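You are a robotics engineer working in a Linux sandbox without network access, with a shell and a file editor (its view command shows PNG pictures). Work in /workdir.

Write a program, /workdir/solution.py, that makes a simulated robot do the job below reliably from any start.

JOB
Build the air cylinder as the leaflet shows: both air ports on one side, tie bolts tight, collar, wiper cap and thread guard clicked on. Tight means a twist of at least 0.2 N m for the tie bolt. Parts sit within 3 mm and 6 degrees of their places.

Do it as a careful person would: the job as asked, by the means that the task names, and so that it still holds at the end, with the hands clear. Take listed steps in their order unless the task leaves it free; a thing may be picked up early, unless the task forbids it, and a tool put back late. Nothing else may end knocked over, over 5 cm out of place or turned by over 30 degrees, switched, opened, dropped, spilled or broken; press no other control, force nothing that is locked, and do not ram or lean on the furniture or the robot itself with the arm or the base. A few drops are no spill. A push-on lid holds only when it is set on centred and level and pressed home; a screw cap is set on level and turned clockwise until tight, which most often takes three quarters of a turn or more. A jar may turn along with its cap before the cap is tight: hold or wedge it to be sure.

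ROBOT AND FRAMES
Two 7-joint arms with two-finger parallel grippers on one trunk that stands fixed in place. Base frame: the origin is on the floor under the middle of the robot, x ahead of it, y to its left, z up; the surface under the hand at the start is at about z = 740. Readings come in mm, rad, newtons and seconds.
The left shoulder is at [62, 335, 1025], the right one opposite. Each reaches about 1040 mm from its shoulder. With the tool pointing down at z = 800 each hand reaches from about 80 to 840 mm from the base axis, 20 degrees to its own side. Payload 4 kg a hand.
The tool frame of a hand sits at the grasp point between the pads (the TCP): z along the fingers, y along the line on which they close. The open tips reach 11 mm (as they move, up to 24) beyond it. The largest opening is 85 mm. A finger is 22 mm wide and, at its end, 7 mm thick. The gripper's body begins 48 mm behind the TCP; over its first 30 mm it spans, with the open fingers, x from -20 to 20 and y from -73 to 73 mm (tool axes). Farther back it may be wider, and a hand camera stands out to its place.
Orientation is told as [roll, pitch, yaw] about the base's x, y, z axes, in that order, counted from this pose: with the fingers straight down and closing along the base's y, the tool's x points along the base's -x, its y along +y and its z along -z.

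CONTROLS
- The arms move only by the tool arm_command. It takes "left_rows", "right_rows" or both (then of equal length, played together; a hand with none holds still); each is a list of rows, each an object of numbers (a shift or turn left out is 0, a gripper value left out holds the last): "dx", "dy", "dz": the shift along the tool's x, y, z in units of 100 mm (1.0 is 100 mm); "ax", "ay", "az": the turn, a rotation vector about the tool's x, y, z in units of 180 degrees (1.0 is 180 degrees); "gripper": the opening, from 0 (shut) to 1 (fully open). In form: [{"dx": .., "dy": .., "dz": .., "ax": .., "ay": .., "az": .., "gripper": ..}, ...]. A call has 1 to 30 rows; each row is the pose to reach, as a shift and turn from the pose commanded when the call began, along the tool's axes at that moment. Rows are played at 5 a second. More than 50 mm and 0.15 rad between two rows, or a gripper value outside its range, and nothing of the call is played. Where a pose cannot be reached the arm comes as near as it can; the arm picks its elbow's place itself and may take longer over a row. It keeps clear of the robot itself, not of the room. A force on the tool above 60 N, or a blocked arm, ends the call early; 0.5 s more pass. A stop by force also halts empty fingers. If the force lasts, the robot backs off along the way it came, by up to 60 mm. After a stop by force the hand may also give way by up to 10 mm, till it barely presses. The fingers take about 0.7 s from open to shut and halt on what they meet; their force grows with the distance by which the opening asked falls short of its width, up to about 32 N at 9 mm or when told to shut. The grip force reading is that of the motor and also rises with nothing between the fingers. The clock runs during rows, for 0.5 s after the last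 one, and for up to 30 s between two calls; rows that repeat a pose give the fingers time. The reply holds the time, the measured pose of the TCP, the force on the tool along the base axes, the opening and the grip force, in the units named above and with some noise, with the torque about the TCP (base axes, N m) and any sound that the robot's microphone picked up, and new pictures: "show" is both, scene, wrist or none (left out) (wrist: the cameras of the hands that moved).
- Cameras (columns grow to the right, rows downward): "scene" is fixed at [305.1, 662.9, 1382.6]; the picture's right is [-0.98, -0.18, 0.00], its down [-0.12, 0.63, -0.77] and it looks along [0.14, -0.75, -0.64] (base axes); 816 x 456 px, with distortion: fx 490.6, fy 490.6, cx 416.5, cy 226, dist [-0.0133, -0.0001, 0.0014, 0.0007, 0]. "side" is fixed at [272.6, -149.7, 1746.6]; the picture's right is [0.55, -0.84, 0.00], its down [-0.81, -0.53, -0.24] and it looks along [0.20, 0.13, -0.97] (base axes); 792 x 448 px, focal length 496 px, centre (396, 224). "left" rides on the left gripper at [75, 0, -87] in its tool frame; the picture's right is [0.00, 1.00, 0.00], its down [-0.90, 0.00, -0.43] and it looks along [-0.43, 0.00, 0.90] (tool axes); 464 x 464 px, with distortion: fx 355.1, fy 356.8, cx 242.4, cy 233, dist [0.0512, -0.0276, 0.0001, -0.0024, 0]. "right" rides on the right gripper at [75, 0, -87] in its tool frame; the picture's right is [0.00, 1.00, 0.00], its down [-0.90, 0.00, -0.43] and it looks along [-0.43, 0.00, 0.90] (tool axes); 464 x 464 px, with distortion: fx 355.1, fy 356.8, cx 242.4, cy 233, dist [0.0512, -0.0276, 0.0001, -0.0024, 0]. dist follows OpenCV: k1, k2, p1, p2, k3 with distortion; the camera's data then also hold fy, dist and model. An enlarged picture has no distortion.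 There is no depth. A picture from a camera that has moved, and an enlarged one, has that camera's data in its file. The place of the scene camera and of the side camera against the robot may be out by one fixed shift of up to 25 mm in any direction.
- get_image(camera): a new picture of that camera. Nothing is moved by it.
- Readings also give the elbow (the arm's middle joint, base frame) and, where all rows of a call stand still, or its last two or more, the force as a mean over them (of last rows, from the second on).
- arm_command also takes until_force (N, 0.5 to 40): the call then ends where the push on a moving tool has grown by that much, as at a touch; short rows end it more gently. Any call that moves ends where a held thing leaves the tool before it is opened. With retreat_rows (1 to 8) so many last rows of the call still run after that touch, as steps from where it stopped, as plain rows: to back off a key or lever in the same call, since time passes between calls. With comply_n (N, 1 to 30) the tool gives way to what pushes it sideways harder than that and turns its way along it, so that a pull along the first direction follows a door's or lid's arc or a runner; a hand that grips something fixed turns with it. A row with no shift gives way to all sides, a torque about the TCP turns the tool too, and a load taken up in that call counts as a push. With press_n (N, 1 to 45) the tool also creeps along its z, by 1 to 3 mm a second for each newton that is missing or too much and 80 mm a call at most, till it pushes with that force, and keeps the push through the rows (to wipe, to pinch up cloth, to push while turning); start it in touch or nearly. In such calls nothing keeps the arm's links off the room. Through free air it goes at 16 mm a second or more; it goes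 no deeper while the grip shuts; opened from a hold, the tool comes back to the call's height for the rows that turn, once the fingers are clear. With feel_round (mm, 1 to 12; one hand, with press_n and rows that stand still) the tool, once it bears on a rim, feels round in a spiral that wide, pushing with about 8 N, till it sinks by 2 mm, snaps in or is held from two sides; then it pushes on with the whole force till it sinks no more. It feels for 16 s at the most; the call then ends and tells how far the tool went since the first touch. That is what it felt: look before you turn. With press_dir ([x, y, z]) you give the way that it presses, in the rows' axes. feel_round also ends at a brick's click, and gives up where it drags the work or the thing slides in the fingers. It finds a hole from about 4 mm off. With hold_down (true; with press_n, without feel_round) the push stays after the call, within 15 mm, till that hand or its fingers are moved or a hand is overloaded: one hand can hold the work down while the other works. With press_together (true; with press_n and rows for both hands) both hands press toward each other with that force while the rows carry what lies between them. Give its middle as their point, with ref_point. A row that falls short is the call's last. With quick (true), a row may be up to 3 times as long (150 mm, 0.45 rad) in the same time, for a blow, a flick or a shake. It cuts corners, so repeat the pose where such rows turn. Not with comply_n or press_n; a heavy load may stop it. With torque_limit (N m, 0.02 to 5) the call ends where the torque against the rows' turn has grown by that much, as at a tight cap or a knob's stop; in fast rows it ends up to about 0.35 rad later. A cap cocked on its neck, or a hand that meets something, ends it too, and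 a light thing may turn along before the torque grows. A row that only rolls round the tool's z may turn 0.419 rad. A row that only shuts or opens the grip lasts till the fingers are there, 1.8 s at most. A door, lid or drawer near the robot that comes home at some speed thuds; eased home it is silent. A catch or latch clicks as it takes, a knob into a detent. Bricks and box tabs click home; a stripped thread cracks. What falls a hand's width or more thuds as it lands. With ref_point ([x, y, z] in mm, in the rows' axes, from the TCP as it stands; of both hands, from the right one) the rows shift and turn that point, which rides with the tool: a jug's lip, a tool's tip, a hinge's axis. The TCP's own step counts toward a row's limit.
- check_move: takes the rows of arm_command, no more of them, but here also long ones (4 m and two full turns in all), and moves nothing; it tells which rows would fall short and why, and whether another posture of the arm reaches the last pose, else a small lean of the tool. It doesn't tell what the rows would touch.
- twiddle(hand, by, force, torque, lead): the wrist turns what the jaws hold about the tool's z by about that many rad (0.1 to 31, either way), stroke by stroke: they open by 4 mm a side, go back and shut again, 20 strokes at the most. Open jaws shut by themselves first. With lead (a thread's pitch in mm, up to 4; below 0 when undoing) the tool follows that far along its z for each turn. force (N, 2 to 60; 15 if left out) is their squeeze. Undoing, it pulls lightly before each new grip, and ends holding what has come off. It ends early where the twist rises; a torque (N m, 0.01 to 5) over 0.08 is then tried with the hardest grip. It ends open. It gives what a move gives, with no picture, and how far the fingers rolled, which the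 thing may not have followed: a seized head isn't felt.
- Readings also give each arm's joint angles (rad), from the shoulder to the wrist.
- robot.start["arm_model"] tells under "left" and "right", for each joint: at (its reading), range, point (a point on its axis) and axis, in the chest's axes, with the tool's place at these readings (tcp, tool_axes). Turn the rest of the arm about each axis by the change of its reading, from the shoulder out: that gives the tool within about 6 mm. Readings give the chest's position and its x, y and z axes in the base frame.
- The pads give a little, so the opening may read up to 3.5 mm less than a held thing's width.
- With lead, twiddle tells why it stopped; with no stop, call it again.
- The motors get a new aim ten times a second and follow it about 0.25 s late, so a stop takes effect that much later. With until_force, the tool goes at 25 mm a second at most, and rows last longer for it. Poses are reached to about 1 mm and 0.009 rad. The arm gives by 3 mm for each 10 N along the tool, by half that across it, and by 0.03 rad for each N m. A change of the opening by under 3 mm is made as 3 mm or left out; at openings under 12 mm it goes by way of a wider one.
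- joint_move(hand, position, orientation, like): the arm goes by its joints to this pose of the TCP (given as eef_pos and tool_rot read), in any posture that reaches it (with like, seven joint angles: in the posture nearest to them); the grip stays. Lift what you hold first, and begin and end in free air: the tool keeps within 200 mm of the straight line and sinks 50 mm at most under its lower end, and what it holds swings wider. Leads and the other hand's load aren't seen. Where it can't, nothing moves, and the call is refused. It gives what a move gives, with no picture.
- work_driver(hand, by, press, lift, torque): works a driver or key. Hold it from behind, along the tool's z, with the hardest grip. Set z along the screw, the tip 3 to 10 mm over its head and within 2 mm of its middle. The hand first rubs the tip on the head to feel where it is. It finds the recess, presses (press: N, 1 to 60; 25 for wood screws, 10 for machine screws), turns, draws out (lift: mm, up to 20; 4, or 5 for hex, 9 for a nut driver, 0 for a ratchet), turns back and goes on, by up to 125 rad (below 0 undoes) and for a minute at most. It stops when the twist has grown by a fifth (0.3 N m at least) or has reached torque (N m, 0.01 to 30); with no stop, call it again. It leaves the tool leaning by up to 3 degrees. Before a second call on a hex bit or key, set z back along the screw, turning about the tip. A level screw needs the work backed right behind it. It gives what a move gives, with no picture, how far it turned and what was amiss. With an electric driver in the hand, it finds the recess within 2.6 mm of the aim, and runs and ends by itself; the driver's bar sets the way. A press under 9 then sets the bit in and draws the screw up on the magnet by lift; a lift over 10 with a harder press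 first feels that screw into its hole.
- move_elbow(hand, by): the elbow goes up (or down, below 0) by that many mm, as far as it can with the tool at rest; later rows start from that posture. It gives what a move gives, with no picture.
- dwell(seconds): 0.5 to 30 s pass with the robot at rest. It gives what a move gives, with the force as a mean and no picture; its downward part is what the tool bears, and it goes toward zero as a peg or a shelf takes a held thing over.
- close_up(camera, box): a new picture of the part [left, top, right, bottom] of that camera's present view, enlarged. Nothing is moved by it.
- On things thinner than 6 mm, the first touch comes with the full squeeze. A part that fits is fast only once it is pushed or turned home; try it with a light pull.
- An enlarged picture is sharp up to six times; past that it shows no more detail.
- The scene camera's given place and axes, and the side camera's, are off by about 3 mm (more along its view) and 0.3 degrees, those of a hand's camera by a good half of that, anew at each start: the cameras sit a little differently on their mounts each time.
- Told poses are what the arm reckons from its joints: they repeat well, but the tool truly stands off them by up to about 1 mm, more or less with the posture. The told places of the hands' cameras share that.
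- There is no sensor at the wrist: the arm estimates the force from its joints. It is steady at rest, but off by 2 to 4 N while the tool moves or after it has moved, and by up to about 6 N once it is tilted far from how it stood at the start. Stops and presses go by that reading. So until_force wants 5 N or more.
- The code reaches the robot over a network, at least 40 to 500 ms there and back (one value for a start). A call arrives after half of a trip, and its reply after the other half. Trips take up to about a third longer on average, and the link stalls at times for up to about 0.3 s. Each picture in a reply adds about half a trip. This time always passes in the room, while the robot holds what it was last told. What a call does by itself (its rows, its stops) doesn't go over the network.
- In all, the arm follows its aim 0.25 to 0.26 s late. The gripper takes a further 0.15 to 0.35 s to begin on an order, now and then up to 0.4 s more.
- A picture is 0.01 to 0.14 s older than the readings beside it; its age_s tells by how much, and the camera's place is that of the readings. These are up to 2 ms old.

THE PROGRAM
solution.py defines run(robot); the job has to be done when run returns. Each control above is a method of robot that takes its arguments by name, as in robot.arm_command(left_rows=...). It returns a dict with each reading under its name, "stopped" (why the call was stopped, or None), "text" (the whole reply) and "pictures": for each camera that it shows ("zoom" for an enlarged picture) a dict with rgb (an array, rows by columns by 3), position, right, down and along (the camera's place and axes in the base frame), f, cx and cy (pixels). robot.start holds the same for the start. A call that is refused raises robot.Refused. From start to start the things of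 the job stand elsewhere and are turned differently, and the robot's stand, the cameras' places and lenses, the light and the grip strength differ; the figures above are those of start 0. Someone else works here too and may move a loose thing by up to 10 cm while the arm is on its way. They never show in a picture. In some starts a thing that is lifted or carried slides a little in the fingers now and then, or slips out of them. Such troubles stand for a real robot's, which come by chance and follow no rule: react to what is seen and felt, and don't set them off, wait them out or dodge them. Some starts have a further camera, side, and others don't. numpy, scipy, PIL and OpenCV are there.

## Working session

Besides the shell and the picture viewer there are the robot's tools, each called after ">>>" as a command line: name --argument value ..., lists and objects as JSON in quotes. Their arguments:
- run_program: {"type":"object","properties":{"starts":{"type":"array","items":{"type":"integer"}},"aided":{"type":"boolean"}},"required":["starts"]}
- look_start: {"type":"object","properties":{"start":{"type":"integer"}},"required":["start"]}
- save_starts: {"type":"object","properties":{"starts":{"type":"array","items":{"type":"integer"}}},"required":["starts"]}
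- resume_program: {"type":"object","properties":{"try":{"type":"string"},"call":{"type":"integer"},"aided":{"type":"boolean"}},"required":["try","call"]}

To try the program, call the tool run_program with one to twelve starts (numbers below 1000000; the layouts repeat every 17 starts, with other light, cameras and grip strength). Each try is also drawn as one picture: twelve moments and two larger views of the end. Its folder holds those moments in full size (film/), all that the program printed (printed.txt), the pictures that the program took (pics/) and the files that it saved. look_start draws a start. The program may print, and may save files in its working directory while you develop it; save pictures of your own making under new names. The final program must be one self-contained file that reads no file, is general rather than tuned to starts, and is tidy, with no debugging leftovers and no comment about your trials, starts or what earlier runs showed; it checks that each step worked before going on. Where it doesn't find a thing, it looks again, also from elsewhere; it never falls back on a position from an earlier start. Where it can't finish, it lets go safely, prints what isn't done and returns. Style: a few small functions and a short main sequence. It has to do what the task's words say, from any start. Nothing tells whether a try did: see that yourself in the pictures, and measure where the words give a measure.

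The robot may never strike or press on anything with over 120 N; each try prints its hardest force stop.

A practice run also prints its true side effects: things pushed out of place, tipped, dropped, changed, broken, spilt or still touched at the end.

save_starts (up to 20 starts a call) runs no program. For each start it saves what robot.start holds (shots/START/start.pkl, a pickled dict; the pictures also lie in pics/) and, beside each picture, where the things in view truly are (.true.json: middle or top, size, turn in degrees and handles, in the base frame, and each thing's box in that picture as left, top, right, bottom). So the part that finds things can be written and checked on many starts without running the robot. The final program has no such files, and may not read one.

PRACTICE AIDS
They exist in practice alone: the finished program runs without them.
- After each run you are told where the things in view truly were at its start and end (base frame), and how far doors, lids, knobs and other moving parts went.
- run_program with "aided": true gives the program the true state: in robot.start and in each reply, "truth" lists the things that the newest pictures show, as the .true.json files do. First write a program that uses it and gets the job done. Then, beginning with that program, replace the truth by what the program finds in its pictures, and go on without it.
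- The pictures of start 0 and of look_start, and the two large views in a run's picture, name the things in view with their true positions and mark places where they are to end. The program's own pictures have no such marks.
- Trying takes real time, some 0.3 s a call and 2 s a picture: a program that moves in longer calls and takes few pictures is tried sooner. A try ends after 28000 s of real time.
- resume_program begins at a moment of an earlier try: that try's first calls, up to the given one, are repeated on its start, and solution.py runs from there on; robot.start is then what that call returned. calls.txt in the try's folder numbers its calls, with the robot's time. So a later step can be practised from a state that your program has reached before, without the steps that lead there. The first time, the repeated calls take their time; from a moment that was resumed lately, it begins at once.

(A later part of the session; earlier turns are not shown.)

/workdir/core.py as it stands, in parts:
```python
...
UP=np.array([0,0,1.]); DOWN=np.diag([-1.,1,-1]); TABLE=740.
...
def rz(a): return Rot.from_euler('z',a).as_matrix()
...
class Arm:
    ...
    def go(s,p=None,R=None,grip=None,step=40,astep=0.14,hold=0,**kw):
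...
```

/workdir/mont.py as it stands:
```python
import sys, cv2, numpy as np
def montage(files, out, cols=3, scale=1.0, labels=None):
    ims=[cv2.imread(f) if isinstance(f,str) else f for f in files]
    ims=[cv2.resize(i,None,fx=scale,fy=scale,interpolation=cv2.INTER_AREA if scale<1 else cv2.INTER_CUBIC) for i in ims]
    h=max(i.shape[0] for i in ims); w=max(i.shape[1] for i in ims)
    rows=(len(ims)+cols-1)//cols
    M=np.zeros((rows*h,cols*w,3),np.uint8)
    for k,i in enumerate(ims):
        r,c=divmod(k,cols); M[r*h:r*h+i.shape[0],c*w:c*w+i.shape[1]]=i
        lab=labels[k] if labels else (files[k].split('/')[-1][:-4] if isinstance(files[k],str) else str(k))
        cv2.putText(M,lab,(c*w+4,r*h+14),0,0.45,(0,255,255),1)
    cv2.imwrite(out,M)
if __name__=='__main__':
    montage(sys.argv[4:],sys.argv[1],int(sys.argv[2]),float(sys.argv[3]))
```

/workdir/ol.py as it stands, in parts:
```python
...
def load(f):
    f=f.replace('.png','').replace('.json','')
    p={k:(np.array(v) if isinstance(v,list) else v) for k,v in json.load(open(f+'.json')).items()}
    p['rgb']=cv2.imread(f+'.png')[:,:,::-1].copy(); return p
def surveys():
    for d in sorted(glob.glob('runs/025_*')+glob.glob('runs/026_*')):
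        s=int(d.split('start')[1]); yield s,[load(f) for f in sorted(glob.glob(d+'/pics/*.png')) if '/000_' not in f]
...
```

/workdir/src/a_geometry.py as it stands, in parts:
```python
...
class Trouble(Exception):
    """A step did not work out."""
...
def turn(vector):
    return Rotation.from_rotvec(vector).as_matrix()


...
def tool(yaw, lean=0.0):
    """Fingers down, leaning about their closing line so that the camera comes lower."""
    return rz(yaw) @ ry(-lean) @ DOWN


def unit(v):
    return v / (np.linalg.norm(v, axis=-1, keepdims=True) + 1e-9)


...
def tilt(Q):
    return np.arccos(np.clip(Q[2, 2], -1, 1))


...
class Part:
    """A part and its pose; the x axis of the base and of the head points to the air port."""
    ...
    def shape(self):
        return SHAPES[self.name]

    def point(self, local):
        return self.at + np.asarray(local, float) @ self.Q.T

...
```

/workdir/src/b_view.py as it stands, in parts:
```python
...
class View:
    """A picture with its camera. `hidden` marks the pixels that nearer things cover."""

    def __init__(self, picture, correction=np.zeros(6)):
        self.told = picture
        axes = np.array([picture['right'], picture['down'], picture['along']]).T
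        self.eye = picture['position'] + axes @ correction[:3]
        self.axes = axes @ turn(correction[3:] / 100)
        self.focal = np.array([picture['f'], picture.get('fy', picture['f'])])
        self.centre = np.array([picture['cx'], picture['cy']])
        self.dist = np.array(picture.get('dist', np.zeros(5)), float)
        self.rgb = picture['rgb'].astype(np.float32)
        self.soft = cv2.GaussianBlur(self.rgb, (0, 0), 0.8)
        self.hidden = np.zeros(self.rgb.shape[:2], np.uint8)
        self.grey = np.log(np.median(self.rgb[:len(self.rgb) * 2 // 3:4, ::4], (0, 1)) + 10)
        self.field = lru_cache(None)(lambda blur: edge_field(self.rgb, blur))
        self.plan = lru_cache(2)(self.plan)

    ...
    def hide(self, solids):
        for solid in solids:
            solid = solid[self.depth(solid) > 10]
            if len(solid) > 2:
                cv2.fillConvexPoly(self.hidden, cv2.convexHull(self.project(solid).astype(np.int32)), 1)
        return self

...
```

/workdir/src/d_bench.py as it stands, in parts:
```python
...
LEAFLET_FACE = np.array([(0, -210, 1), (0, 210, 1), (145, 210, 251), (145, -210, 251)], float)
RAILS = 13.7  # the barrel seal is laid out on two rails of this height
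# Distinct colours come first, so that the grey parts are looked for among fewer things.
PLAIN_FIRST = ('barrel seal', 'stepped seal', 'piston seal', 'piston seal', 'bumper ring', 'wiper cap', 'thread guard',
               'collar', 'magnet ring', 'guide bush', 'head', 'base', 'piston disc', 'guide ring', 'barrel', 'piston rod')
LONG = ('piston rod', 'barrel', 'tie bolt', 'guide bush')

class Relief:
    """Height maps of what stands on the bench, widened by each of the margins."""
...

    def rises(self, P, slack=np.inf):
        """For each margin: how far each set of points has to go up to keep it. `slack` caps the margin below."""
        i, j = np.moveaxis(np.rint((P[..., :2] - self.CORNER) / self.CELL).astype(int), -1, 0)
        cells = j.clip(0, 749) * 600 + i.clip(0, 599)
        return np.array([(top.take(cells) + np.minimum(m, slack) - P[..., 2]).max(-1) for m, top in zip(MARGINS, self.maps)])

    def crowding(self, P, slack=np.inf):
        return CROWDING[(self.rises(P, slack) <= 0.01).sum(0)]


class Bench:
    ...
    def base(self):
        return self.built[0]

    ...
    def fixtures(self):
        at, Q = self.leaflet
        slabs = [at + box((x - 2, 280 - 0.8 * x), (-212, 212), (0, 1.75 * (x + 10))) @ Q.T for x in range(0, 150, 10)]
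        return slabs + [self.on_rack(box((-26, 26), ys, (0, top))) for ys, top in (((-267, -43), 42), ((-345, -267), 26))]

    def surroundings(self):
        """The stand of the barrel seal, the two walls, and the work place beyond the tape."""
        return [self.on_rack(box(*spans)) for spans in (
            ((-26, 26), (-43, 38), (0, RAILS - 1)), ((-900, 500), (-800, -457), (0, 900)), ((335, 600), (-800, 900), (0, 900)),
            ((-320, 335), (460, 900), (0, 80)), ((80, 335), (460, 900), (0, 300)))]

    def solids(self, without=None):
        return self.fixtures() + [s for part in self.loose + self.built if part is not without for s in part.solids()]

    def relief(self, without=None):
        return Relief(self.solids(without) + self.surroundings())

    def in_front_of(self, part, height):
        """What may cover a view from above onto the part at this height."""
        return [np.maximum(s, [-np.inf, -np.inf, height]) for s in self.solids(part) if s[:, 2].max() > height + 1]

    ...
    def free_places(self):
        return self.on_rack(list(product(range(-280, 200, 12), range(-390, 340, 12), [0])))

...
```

```bash
cd /workdir; for r in 021 022 023; do echo == $r; cut -c1-260 runs/${r}_start0/printed.txt | tail -32; done | head -120
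```

```text
== 021
t: 703.7
fingers rolled: 2.601
strokes: 3
stopped: the twist at the wrist rose to the torque asked for
tw r t 703.7 [417.6  98.9 936.1] err [-0.1  0.1 -0.3] ae [-0.31  0.16 30.54] F [ 0.4  0.4 -0.8] w 37.6
the twist at the wrist rose to the torque asked for [-0.13, -0.03, 0.0] ['stopped', 'text', 't', 'chest position', 'chest axes', 'fingers rolled', 'strokes', 'pictures']
  fit  head [449.24 129.07 872.72] moved [1.59 0.12 1.72] rot [  3.4   -3.12 178.84] 0.16 0.45
  fit  knob [ 566.8  -168.4   892.18] moved [ 0.8  -1.4   0.18] rot [ 0.  0. -0.] 0.28 0.1
grip r t 714.7 [ 566.9 -168.4  918.3] err [ 0.1  -0.   -0.41] ae [ 0.17  0.11 -0.06] F [-0.8  1.   0.7] w 24.9
Traceback (most recent call last):
  File "solution.py", line 229, in run
    hole=H+HQ@[-30,-30,26]; R=tool(2.4); A.jm([*hole[:2],1140],R); A.go(hole+[0,0,187],hold=2)
                                         ~~~~^^^^^^^^^^^^^^^^^^^^
  File "solution.py", line 156, in jm
    r=s.take(s.robot.joint_move(hand=s.hand,position=p.tolist(),orientation=Rot.from_matrix(R@DOWN).as_euler('xyz').tolist(),like=s.ik(p,R).tolist()))
             ~~~~~~~~~~~~~~~~~~^^^^^^^^^^^^^^^^^^^^^^^^^^^^^^^^^^^^^^^^^^^^^^^^^^^^^^^^^^^^^^^^^^^^^^^^^^^^^^^^^^^^^^^^^^^^^^^^^^^^^^^^^^^^^^^^^^^^^^
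Refused: it found no way there; nothing moved
== 022
  fit  knob [ 566.56 -112.22  891.83] moved [ 0.56 -1.22 -0.17] rot [ 0. -0. -0.] 0.24 0.16
  fit  knob [ 416.45  158.99 1055.97] moved [-0.71  0.41 -1.26] rot [-0. -0.  0.] 0.18 0.13
  tip [  -2.5    0.5 -154. ] 0.32240318201154383 [ 0.02  0.08 -0.  ] 0.6024904813809712
  fit  knob [ 417.8   158.07 1047.76] moved [ 0.17  0.09 -0.49] rot [-0. -0. -0.] 0.18 0.17
  tip [  -2.8    2.9 -154. ] 0.2910351741483307 [ 0.04 -0.    0.  ] 0.5292702347145828
   > stopped in row 4 (right hand): the force on the tool changed by as much as was asked; the commanded pose now lies on the row's line, as far along as the tool got
   > stopped in row 3 (right hand): the force on the tool changed by as much as was asked; the commanded pose now lies on the row's line, as far along as the tool got
   > stopped in row 4 (right hand): the force on the tool changed by as much as was asked; the commanded pose now lies on the row's line, as far along as the tool got
tip [416.8  159.01 771.38] [-0.03  0.14 12.67]
t: 492.1
stopped in row 3 (right hand): the torque grew by the amount asked; the commanded pose is now the measured one
0 492.1 [-0.09, 0.07, -0.01] [0.9, 0.5, 1.0] [-0.7   1.59] 24.3 5.015788223970169
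  fit  head [448.1  129.16 871.42] moved [0.45 0.21 0.42] rot [   0.12    0.14 -179.86] 0.2 0.39
  fit  knob [ 566.89 -168.31  892.26] moved [ 0.89 -1.31  0.26] rot [0. 0. 0.] 0.28 0.12
  fit  knob [ 477.18   99.38 1055.34] moved [-0.95  0.3  -1.71] rot [-0. -0.  0.] 0.17 0.14
  tip [  -2.5    1.1 -154. ] 0.28999074509154477 [-0.09  0.1  -0.  ] 0.5054694681837146
  fit  knob [ 477.8    98.94 1047.71] moved [-0.14  0.14 -0.32] rot [-0. -0.  0.] 0.2 0.15
  tip [   0.2   -0.7 -154. ] 0.3137060239476117 [ 0.16 -0.08 -0.  ] 0.4140539636229352
   > stopped in row 6 (right hand): the force on the tool changed by as much as was asked; the commanded pose now lies on the row's line, as far along as the tool got
tip [477.36  98.77 768.31] [ 0.21 -0.14 12.44]
0 544.8 [0.22, 0.01, 0.03] [-0.2, 2.1, -0.2] [ 1.07 -1.98] 24.9 0.6999999999999998
1 559.1 [0.12, -0.07, 0.07] [-0.4, 3.6, 1.1] [ 1.13 -1.97] 24.9 0.6999999999999998
t: 569.2
stopped in row 4 (right hand): the torque grew by the amount asked; the commanded pose is now the measured one
2 569.2 [-0.02, -0.02, 0.04] [0.2, -0.2, 0.4] [-0.15  1.03] 24.9 4.232446730305317
  fit  head [448.85 128.26 871.08] moved [ 1.2  -0.69  0.08] rot [  -0.4    -0.1  -179.63] 0.23 0.48
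== 023
   > stopped in row 10 (right hand): the force on the tool changed by as much as was asked; the commanded pose now lies on the row's line, as far along as the tool got
tip 770.09845675274
   > stopped in row 8 (right hand): the force on the tool changed by as much as was asked; the commanded pose now lies on the row's line, as far along as the tool got
knob top 930.4652700630477
879.8 14.137 None [ 0.5  -2.97]
936.3 9.739 None [-0.15 -0.46]
   > stopped in row 9 (right hand): the force on the tool changed by as much as was asked; the commanded pose now lies on the row's line, as far along as the tool got
knob top 926.4652700630477
0 956.1 2.496 2 False
0 976.2 2.496 2 False
0 995.9 2.496 2 False
  fit  head [447.6  128.72 870.52] moved [-0.05 -0.23 -0.48] rot [  -0.05    0.39 -178.91] 0.22 0.42
1 1017.4 2.496 2 False
1 1037.8 2.496 2 False
1 1057.2 2.496 2 False
  fit  head [447.51 128.62 870.46] moved [-0.14 -0.33 -0.54] rot [  -0.12    0.27 -178.93] 0.23 0.43
2 1078.7 2.496 2 False
2 1098.7 2.496 2 False
2 1118.1 2.496 2 False
  fit  head [447.44 128.77 870.35] moved [-0.21 -0.18 -0.65] rot [  -0.17    0.22 -178.95] 0.22 0.45
3 1139.9 2.496 2 False
3 1160.5 2.496 2 False
3 1180.2 2.496 2 False
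  fit  head [447.51 128.79 870.38] moved [-0.14 -0.16 -0.62] rot [  -0.06    0.11 -179.04] 0.23 0.45
4 1201.8 2.496 2 False
4 1222.1 2.496 2 False
4 1241.5 2.496 2 False
  fit  head [447.37 128.46 870.27] moved [-0.28 -0.49 -0.73] rot [  -0.11   -0.11 -179.01] 0.22 0.45
5 1271.6 1.92 3 True
5 1298.3 1.553 3 True
5 1321.8 1.92 3 True
  fit  head [447.51 128.07 869.91] moved [-0.14 -0.88 -1.09] rot [   0.04   -0.36 -179.36] 0.23 0.45
```

```bash
cd /workdir; sed -n '/^def run/,$p' runs/023_start0/solution.py; tail -5 runs/023_start0/printed.txt | cut -c1-250; head -c 1500 runs/023_start0/calls.txt | tail -c 600; tail -5 runs/023_start0/calls.txt | cut -c1-250
```

```text
def run(robot):
    L,Rr=Arm(robot,'left'),Arm(robot,'right')
    L.cal=np.array([0.902,1.327,1.745,-0.116,0.094,0]); Rr.cal=np.array([0.582,1.003,-4.846,-0.092,0.06,0]); B=np.array([447.65,128.95,740.])
    A=Rr; H=B+[0,0,131]; HQ=rz(np.pi+0.013); holes=[]
    for by,off in ((-111,(-30,30)),(-167,(30,-30)),(-223,(-30,-30))):
        c=np.array([566,by,745.]); R=tool(1.57); p=c+[0,0,149]-R@[0,0,tip(24)]
        A.jm(p+[0,0,130],R); A.go(p+[0,0,50],grip=42,hold=2); c,Q,_=A.fit('knob',c+[0,0,147],reach=6)
        p=c+[0,0,2]-R@[0,0,tip(24)]; A.go(p+[0,0,15],step=15); A.go(p,step=5,until_force=6)
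        A.go(grip=0,hold=1); top=A.R.T@(np.array([*c[:2],906.1])-A.pos)
        A.go(p+[0,0,50],step=10); A.go([*p[:2],1130],hold=2)
        hole=B+rz(0.013)@[*off,157]; R=tool(2.4); A.jm([400,0,1130],R); A.go(hole+[0,0,187],hold=2); holes.append(hole)
        h,k=bolt_in_hand(A,top)
        R=swing(R@(k-h),UP)@R; A.go(hole+[0,0,4]-R@h,R,hold=2); A.zoom(hole,50)
        A.go(hole+[0,0,-15]-R@h,step=3,until_force=6)
        p=hole-R@h; A.go(p+[0,0,-115],step=5,until_force=8); A.go(p+[0,0,-150],step=2,until_force=5); z=A.pos[2]-top[2]-161; print('tip',z)
        A.go(grip=36,hold=2); A.go(A.cp+[0,0,25]); A.go([*hole[:2],962],tool(2.4),grip=0,hold=1); A.go(A.cp+[0,0,-15],step=1.5,until_force=5); print('knob top',A.pos[2]-tip(0)); A.go(A.cp+[0,0,25])
        A.go(grip=36,hold=3);A.go([*hole[:2],z+151+tip(24)],tool(2.4),hold=1)
        left=3.8*2*np.pi
        while left>0.2:
            r=A.take(robot.twiddle(hand='right',by=left,force=25,torque=0.3,lead=1.0)); left-=r['fingers rolled']; A.sync(); print(r['t'],r['fingers rolled'],r['stopped'],A.q[[2,6]])
            if r['stopped']: break
        A.go(A.cp+[0,0,25]); A.go([*hole[:2],962],grip=0,hold=1); A.go(A.cp+[0,0,-20],step=1.5,until_force=5); print('knob top',A.pos[2]-tip(0)); A.go(A.cp+[0,0,70])
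    for rnd in range(6):
        n=0
        for hole in holes:
            A.go(grip=36,hold=2); A.jm([*hole[:2],985],tool(4.2)); A.go([*hole[:2],916+tip(24)],step=15,hold=1)
            r=A.take(robot.twiddle(hand='right',by=2.5,force=25,torque=0.3,lead=1.0)); A.sync(); print(rnd,r['t'],r['fingers rolled'],r['strokes'],bool(r['stopped'])); n+=bool(r['stopped'])
            A.go(A.cp+[0,0,45])
        A.jm(H+[0,0,130],tool(3.3)); A.go(hold=1); A.fit('head',H,HQ,play=(2,2,2,.03,.03,0.05),deep=3)
        if n==3: break
    A.go(A.cp+[0,0,50])
  fit  head [447.37 128.46 870.27] moved [-0.28 -0.49 -0.73] rot [  -0.11   -0.11 -179.01] 0.22 0.45
5 1271.6 1.92 3 True
5 1298.3 1.553 3 True
5 1321.8 1.92 3 True
  fit  head [447.51 128.07 869.91] moved [-0.14 -0.88 -1.09] rot [   0.04   -0.36 -179.36] 0.23 0.45
d
44 71.7 s joint_move
45 72.9 s arm_command
46 73.0 s close_up
47 74.2 s arm_command
48 76.4 s arm_command
49 78.0 s arm_command
50 79.4 s arm_command
51 82.8 s joint_move
52 84.7 s arm_command
53 84.8 s close_up
54 86.2 s arm_command
55 87.4 s arm_command
56 89.5 s arm_command
57 90.7 s arm_command
58 92.9 s arm_command
59 96.3 s joint_move
60 97.3 s arm_command
61 97.4 s close_up
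62 98.8 s arm_command
63 103.0 s arm_command
64 104.7 s arm_command
65 106.1 s arm_command
66 106.2 s close_up
67 110.0 s joint_move
68 112.0 s arm_command
69 112.1 s close_up
70 113.5 s arm_command
71 114.7 s arm_448 1322.8 s arm_command
449 1324.3 s joint_move
450 1325.3 s arm_command
451 1325.4 s close_up
452 1326.7 s arm_command
```

```bash
cd /workdir; cat > src/e_arm.py <<'E'


# ---------------------------------------------------------------- the arms

CAMERA = np.array([75.0, 0.0, -87.0])
OPTICS = np.array([[0, 1, 0], [-0.9024, 0, -0.431], [-0.431, 0, 0.9024]])  # the camera's right, down and along
UPPER_ARM, FOREARM, WRIST, EASY_REACH = 420.8, 314.3, 309.5, 722
OPEN = 85


def tip(opening):
    """How far the finger tips stand beyond the TCP."""
    return np.sqrt(57.15 ** 2 - (opening / 2 - 5.5) ** 2) - 32.25


def gripper(opening, end, step=np.inf, inset=0):
    """Solids of the hand in the tool frame, with the finger tips at `end`."""
    w = opening / 2
    finger = (11, (w + inset, w + 8), (end - 14, end)), (11, (w + inset, w + 13), (end - 38, end - 14)), \
        (18, (w + inset, w + 30), (-50, end - 36))
    body = ((-20, 20), (-73, 73), (-103, -48)), ((-55, -20), (-18, 18), (-121, -85)), ((65, 99), (-15, 15), (-119, -85))
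    wrist = ((-38, 77), (-48, 48), (-165, -125)), ((-46, 46), (-46, 46), (-360, -103))
    return ([box((-x, x), side * np.array(ys), zs, step) for x, ys, zs in finger for side in (-1, 1)]
            + [box(*spans, 1.3 * step) for spans in body] + [box(*spans, 4 * step) for spans in wrist])


class Arm:
    """An arm with its gripper and camera. `load` is the part that it holds, in the tool frame."""

    def __init__(self, robot, hand):
        self.robot, self.hand, side = robot, hand, 1 if hand == 'left' else -1
        self.shoulder = robot.start['chest position'] + np.array([60, 330 * side, 0])
        self.rest, self.other_rest = np.array([240, 330 * side, 1120]), np.array([240, -330 * side, 1120])
        self.signs = np.array([-side, 1, side, 1, side, 1, side])
        self.lens, self.correction, self.grey = robot.start['pictures'][hand], np.zeros(6), None
        self.load, self.load_width, self.sounds, self.mount = None, 0, '', LEVEL
        self.read(robot.start)
        self.mount = self.poses(self.joints[None])[1][0].T @ self.R

    def read(self, reply):
        self.at = np.array(reply[self.hand + '_eef_pos'])
        self.R = Rotation.from_euler('xyz', reply[self.hand + '_tool_rot']).as_matrix() @ DOWN
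        self.joints, self.width = reply[self.hand + '_joint angles'] * self.signs, reply[self.hand + '_width']
        self.sounds += str(reply.get('heard', ''))
        if self.load and self.width < self.load_width - max(2, 0.25 * self.load_width):
            name, self.load = self.load.name, None
            raise Trouble(f'the {name} slipped out of the fingers')
        return reply

    def poses(self, joints):
        """The tool poses for rows of joint angles."""
        upper = Rotation.from_euler('ZYZ', joints[:, :3])
        fore = upper * Rotation.from_euler('Y', joints[:, 3:4])
        R = (fore * Rotation.from_euler('ZYZ', joints[:, 4:])).as_matrix() @ self.mount
        return self.shoulder + UPPER_ARM * upper.apply(UP) + FOREARM * fore.apply(UP) + WRIST * R[..., 2], R

    def posture(self, at, R):
        """The joint angles, elbow up, for one tool pose or for many."""
        d = at - WRIST * R[..., 2] - self.shoulder
        elbow = np.arccos(np.clip(((d * d).sum(-1) - UPPER_ARM ** 2 - FOREARM ** 2) / (2 * UPPER_ARM * FOREARM), -1, 1))
        swing = np.arctan2(d[..., 1], d[..., 0])
        lift = np.arctan2(gap(d, 0), d[..., 2]) - np.arctan2(FOREARM * np.sin(elbow), UPPER_ARM + FOREARM * np.cos(elbow))
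        fore = Rotation.from_euler('ZY', np.stack([swing, lift + elbow], -1))
        wrist = (fore.inv() * Rotation.from_matrix(R @ self.mount.T)).as_euler('ZYZ')
        return np.concatenate([np.stack([swing, lift, 0 * lift, elbow], -1), wrist], -1)

    def strain(self, at, R):
        """Zero for a comfortable pose, more near the joints' limits, and infinite beyond them."""
        elbow, twist, bend, roll = np.moveaxis(abs(self.posture(at, R)[..., 3:]), -1, 0)
        apart = np.minimum(gap(at, self.other_rest), gap(at - WRIST * R[..., 2], self.other_rest))
        room = np.array([elbow - 0.35, 2.5 - elbow, (2.8 - twist) / 3, bend - 0.25, 1.97 - bend, (2.8 - roll) / 1.5, apart / 300 - 0.7])
        return np.where(room.min(0) > 0, 2 * np.maximum(0, 0.35 - room).sum(0), np.inf)

    def within_reach(self, at, R):
        """The place drawn in toward the shoulder, at the same height, until the arm reaches it."""
        d = at - WRIST * R[..., 2] - self.shoulder
        excess = gap(d, 0) - np.sqrt(np.maximum(EASY_REACH ** 2 - d[..., 2] ** 2, 0))
        return at - unit(d * [1, 1, 0]) * np.maximum(excess, 0)[..., None]

    def play(self, path, opening=None, **options):
        """Runs through tool poses, and returns why it stopped early, if it did."""
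        for first in range(0, len(path), 30):
            rows = []
            for at, R in path[first:first + 30]:
                shift, spin = (at - self.at) @ self.R / 100, Rotation.from_matrix(self.R.T @ R).as_rotvec() / np.pi
                rows.append(dict(zip(('dx', 'dy', 'dz', 'ax', 'ay', 'az'), [*shift.tolist(), *spin.tolist()])))
            if opening is not None:
                rows[0]['gripper'] = min(float(opening) / OPEN, 1.0)
            stopped = self.read(self.robot.arm_command(**{self.hand + '_rows': rows}, **options))['stopped']
            if stopped:
                return stopped
        return ''

    def move(self, at, R=None, step=40, touch=None, opening=None):
        """Goes straight to a pose. With `touch` (N) it stops on contact, and tells whether it did."""
        R = self.R if R is None else R
        for _ in range(4):
            spin = Rotation.from_matrix(R @ self.R.T).as_rotvec()
            n = int(max(np.linalg.norm(at - self.at) / step, np.linalg.norm(spin) / 0.14)) + 1
            path = [(self.at + (at - self.at) * k / n, turn(spin * k / n) @ self.R) for k in [*range(1, n + 1), n]]
            stopped = self.play(path, opening, **({'until_force': touch} if touch else {}))
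            if touch and 'force' in stopped:
                return True
            if stopped and 'held thing' not in stopped:
                raise Trouble(stopped)
            if not stopped and np.linalg.norm(at - self.at) < 3:
                return False
        raise Trouble(f'the {self.hand} hand falls short of its goal')

    def jump(self, at, R):
        """Goes to a pose by the joints."""
        stopped = self.read(self.robot.joint_move(
            hand=self.hand, position=at.tolist(), orientation=Rotation.from_matrix(R @ DOWN).as_euler('xyz').tolist(),
            like=(self.posture(at, R) * self.signs).tolist()))['stopped']
        if stopped and 'held thing' not in stopped:
            raise Trouble(stopped)
        if stopped:
            self.jump(at, R)

    def grip(self, opening):
        self.load = None
        self.play([(self.at, self.R)] * 3, opening)

    def press(self, force):
        """Pushes straight down with a steady force."""
        self.play([(self.at, self.R)] * 9, press_n=force, press_dir=(-UP @ self.R).tolist())

    def held(self):
        return Part(self.load.name, self.at + self.R @ self.load.at, self.R @ self.load.Q)

    def solids(self):
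        return [self.at + solid @ self.R.T for solid in gripper(self.width, tip(self.width) + 1)[:7]]

    def picture(self):
        view = View(self.robot.get_image(camera=self.hand)['pictures'][self.hand], self.correction, self.grey)
        self.grey = view.grey
        return view.hide(self.solids())

    def zoom(self, point, size):
        """An enlarged picture of so many mm around a point."""
        d = OPTICS @ ((point - self.at) @ self.R - CAMERA)
        scale, side = self.lens['f'] / max(d[2], 1), len(self.lens['rgb']) - 1
        half = int(np.clip(size / 2 * scale, side / 12, side / 2))
        left, top = (np.clip([self.lens['cx'], self.lens['cy']] + scale * d[:2], half, side - half) - half).astype(int).tolist()
        reply = self.robot.close_up(camera=self.hand, box=[left, top, left + 2 * half, top + 2 * half])
        return View(reply['pictures']['zoom'], self.correction, self.grey).hide(self.solids())
E
cat > src/f_plan.py <<'E'


# ---------------------------------------------------------------- planning

@dataclass(frozen=True)
class Recipe:
    """How a part is held and set in. Heights count from its underside."""
    width: float            # between the pads while it is held
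    tips: float = 1         # height of the finger tips
    aim: float = 0          # how far above its seat it is brought before it is let go
    slop: float = 2         # how much higher than that it may come to rest
    drop: float = 0         # how far it may be left to slide down the rod
    squeeze: float = 0      # the opening that is asked for to hold it
    wall: float = 0         # how far off its middle it is held
    lean: float = 0.6       # the most that the hand may lean
    sides: tuple = ()       # heights at which it may also be held from the side
    clicks: bool = False


RECIPES = {
    'base': Recipe(80, 15, lean=0.45),
    'barrel seal': Recipe(4, 0.5, aim=3, slop=8, wall=26.75, lean=0.15),
    'bumper ring': Recipe(31, aim=6.5, squeeze=31, lean=0.45),
    'piston rod': Recipe(16, 131, aim=-2, slop=4.5, sides=(110, 85)),
    'piston seal': Recipe(48.8, drop=100),
    'guide ring': Recipe(48.8, drop=100),
    'magnet ring': Recipe(47, drop=100),
    'piston disc': Recipe(48.3, drop=100),
    'collar': Recipe(28, aim=2, drop=100, clicks=True),
    'barrel': Recipe(57, 85, drop=20, sides=(70,)),
    'stepped seal': Recipe(26.4, 1.5, aim=5.5, lean=0.45),
    'head': Recipe(34, 28, aim=-2, slop=5, lean=0.45),
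    'tie bolt': Recipe(24.6, 149, aim=-2, slop=12, sides=(154,)),
    'guide bush': Recipe(23.2, 18, aim=-2, slop=4.5, sides=(22,)),
    'wiper cap': Recipe(32.4, 2, aim=5, slop=6, clicks=True),
    'thread guard': Recipe(19, 4, aim=8, slop=7, clicks=True),
}
CRUISE = 960  # things are carried above this height
SPINS = np.radians(np.arange(0, 360, 15))


def spread(name):
    """The opening with which a part is approached and let go."""
    recipe = RECIPES[name]
    return 20 if recipe.wall else min(OPEN, max(recipe.width, 2 * SHAPES[name].face[1] * (recipe.tips < 2)) + 14)


@lru_cache(None)
def cloud(opening, width):
    """Points on the hand, and for each the clearance that it should keep below itself."""
    P = np.vstack(gripper(opening, tip(width), 8, 3))
    return P, 0.15 * (tip(width) - P[:, 2])


def upright_grasp(name, lean, tips, width, wall=0):
    """A part in the frame of a hand that leans over it, with the fingers' lowest corner at height `tips`."""
    R = tool(0, lean)
    contact, corner = R @ [6 * np.sign(lean), -wall, tip(width)], R @ [11 * np.sign(lean), 0, tip(width)]
    return Part(name, np.array([*contact[:2], corner[2] - tips]) @ R, R.T)


def grasps(name):
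    recipe = RECIPES[name]
    found = [upright_grasp(name, lean, recipe.tips, recipe.width, recipe.wall)
             for lean in np.arange(-4, 5) * 0.15 if abs(lean) < recipe.lean + 0.01]
    for height, lean, side in product(recipe.sides, (0.8, 1.05, 1.3, 1.57, 1.85), (-1, 1)):
        R = tool(0, side * lean)
        found.append(Part(name, np.array([0, 0, tip(recipe.width) - 7]) - height * UP @ R, R.T))
    return found


def tool_pose(grasp, part, spin=LEVEL):
    """Where the tool is while it has this grasp on the part, for one spin about the part's axis or for many."""
    R = part.Q @ spin @ grasp.Q.T
    return part.at - R @ grasp.at, R


def placed(points, at, R):
    return at[..., None, :] + points @ np.swapaxes(R, -1, -2)


def way_up(arm, at, R, points, floor):
    """Waypoints that take the points above `floor`, drawn in toward the shoulder where the reach ends."""
    height = np.maximum(floor - placed(points, at, R)[..., 2].min(-1), 0)[..., None]
    return [arm.within_reach(at + share * height * UP, R) for share in (0.25, 0.5, 0.75, 1)]


def effort(arm, relief, at, R, hand, lift=0, load=None):
    """The cost of working at each of these tool poses, of rising from it by `lift`, and of the way on up."""
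    cost = 1.5 * np.arccos(np.clip(-R[:, 2, 2], -1, 1)) + arm.strain(at, R) + arm.strain(at + lift * UP, R)
    k = np.isfinite(cost)
    cost[k] += relief.crowding(placed(hand[0], at[k], R[k]), hand[1])
    k = np.isfinite(cost)
    if k.any():
        points = np.vstack([hand[0][::3], *(load.solids() if load else [])])
        above = (at + lift * UP)[k]
        for stop in way_up(arm, above, R[k], points, CRUISE):
            drawn = gap(stop, above)
            cost[k] += 0.005 * drawn + (np.where(drawn > 1, relief.crowding(placed(points, stop, R[k])), 0) if drawn.max() > 1 else 0)
        cost[k] += arm.strain(stop, R[k])
    return cost


def clearing(part, recipe):
    """How far above the grasp the hand looks at a part, which is also how far it first lifts it."""
    return max(50, part.shape.height - recipe.tips + 25) if tilt(part.Q) < 0.2 else 70


@dataclass
class Plan:
    cost: float
    arm: Arm = None
    grasp: Part = None
    spin: np.ndarray = None  # about the part's axis, between its pose in the grasp and its goal
    rise: float = 0          # how far above its aim the part is let go, for the hand to stay off the rod


def plan_carry(cell, part, goal, entry, recipe):
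    """The cheapest way to carry a part to `goal`, coming down from the height `entry`."""
    bench, hand = cell.bench, cloud(spread(part.name), recipe.width)
    spins = np.array([rz(a) for a in ((0, np.pi) if part.name == 'base' else SPINS)])
    around, beside = bench.relief([part]), bench.relief([part] + bench.flush_with(goal))
    best, aim = Plan(np.inf), Part(goal.name, goal.at + max(recipe.aim, 0) * UP, goal.Q)
    for arm, grasp in product(cell.arms, grasps(part.name)):
        take = effort(arm, around, *tool_pose(grasp, part, spins), hand, clearing(part, recipe), grasp)
        if take.min() >= best.cost:
            continue
        at, R = tool_pose(grasp, aim, spins)
        rise = np.clip(beside.rises(placed(hand[0][hand[0][:, 2] < -47], at, R))[2], 0, recipe.drop)[:, None]
        put = effort(arm, beside, at + rise * UP, R, hand, np.maximum(entry + 12 - aim.at[2] - rise, 0), grasp) + 0.01 * rise[:, 0]
        i, j = [(take + put).argmin()] * 2 if part.shape.plate else (take.argmin(), put.argmin())
        cost = take[i] + put[j] + cell.change_over(arm)
        if cost < best.cost:
            best = Plan(cost, arm, Part(part.name, grasp.at, grasp.Q @ spins[i].T), spins[j] @ spins[i].T, rise[j, 0])
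    return best


def plan_look(cell, arms, target, yaws, leans, distances):
    """The cost, the arm and the tool pose of the best view of a point."""
    choices = list(product(yaws, leans, distances))
    R = np.array([tool(yaw, lean) for yaw, lean, _ in choices])
    at = np.array([target - Rk @ (CAMERA + distance * OPTICS[2]) for Rk, (_, _, distance) in zip(R, choices)])
    liking = np.array([abs(lean - leans[0]) * 5 + abs(distance - distances[0]) / 80 for _, lean, distance in choices])
    relief, eyes = cell.bench.relief(), at + R @ CAMERA
    in_way = Relief(cell.bench.beside(target)).rises(np.linspace(target, eyes, 40, axis=1)[:, 8:])[4] > 0
    costs = np.array([effort(arm, relief, at, R, cloud(OPEN, OPEN)) + liking + 4 * in_way + cell.change_over(arm) for arm in arms])
    i, k = np.unravel_index(costs.argmin(), costs.shape)
    return costs[i, k], arms[i], at[k], R[k]


def remoteness(cell, places):
    """How far beyond the comfortable reach of both arms these places lie."""
    return sum(np.maximum(0, gap(places, arm.shoulder) - reach) for arm, reach in zip(cell.arms, (680, 600)))


def free_spots(cell, part, Q):
    """Clear places on the table for a part in this orientation, the best first, with their costs."""
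    places, relief = cell.bench.free_places(), cell.bench.relief([part])
    outline = np.vstack([box((-part.shape.radius, part.shape.radius), (-part.shape.radius, part.shape.radius), (0, 0), 12),
                         *part.shape.hulls]) @ Q.T
    room = relief.room(places[:, None] + outline).min(1)
    costs = np.where(room > 8, 60 / room.clip(1, 70) + remoteness(cell, places) / 15 + gap(places, [450, 0, 0]) / 300, np.inf)
    spots = []
    while len(spots) < 4 and np.isfinite(costs.min()):
        k = costs.argmin()
        spots.append((costs[k], Part(part.name, places[k] - [0, 0, outline[:, 2].min()], Q)))
        costs[gap(places, places[k]) < 50] = np.inf
    return spots
E
python3 - <<'E'
import re
p='/workdir/src/d_bench.py'; s=open(p).read()
s=s.replace('''    def rises(self, P, slack=np.inf):
        """For each margin: how far each set of points has to go up to keep it. `slack` caps the margin below."""
        i, j = np.moveaxis(np.rint((P[..., :2] - self.CORNER) / self.CELL).astype(int), -1, 0)
        cells = j.clip(0, 749) * 600 + i.clip(0, 599)
        return''','''    def cells(self, P):
        i, j = np.moveaxis(np.rint((P[..., :2] - self.CORNER) / self.CELL).astype(int), -1, 0)
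        return j.clip(0, 749) * 600 + i.clip(0, 599)

    def room(self, P):
        """The level distance from each point to the nearest thing."""
        return self.CELL * cv2.distanceTransform((self.maps[0] <= TABLE).astype(np.uint8), cv2.DIST_L2, 5).take(self.cells(P))

    def rises(self, P, slack=np.inf):
        """For each margin: how far each set of points has to go up to keep it. `slack` caps the margin below."""
        cells = self.cells(P)
        return''')
s=s.replace('''    def solids(self, without=None):
        return self.fixtures() + [s for part in self.loose + self.built if part is not without for s in part.solids()]

    def relief(self, without=None):
        return Relief(self.solids(without) + self.surroundings())
''','''    def solids(self, without=()):
        return self.fixtures() + [s for part in self.loose + self.built if part not in without for s in part.solids()]

    def relief(self, without=()):
        return Relief(self.solids(without) + self.surroundings() if self.rack else [])

    def beside(self, point):
        """The solids other than those that stand round this point."""
        return self.solids([part for part in self.loose + self.built if gap(part.at, point) < 10])

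    def flush_with(self, goal):
        """The built parts that the fingers come down on by design when they set a part on the cylinder."""
        on_cylinder = self.built and gap(goal.at, self.base.at) < 45
        return [part for part in self.built if on_cylinder and part.name not in ('piston rod', 'tie bolt')]
''')
s=s.replace("for s in self.solids(part) if","for s in self.solids([part]) if")
open(p,'w').write(s)
p='/workdir/src/b_view.py'; s=open(p).read()
s=s.replace("def __init__(self, picture, correction=np.zeros(6)):","def __init__(self, picture, correction=np.zeros(6), grey=None):")
s=s.replace("self.grey = np.log(np.median(self.rgb[:len(self.rgb) * 2 // 3:4, ::4], (0, 1)) + 10)","self.grey = np.log(np.median(self.rgb[:len(self.rgb) * 2 // 3:4, ::4], (0, 1)) + 10) if grey is None else grey")
open(p,'w').write(s)
E
python3 - <<'E'
import sys; sys.path.insert(0,'/workdir')
import os; os.chdir('/workdir')
from ol import *
for s,pics in list(surveys())[:5]:
    print(s,[np.median(p['rgb'][:309:4,::4],(0,1)).astype(int).tolist() for p in pics])
E
```

```text
17 [[114, 114, 116], [138, 130, 120], [107, 108, 110], [136, 138, 138], [116, 122, 129], [108, 114, 120]]
18 [[168, 172, 179], [222, 215, 209], [130, 132, 138], [97, 101, 104], [100, 108, 117], [107, 115, 125]]
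19 [[163, 181, 207], [154, 160, 172], [139, 155, 179], [95, 105, 116], [111, 123, 136], [121, 133, 146]]
20 [[153, 171, 189], [116, 131, 145], [134, 152, 169], [117, 128, 142], [123, 135, 150], [129, 142, 156]]
21 [[131, 135, 134], [164, 161, 150], [112, 116, 116], [111, 112, 112], [127, 129, 129], [117, 119, 120]]
```

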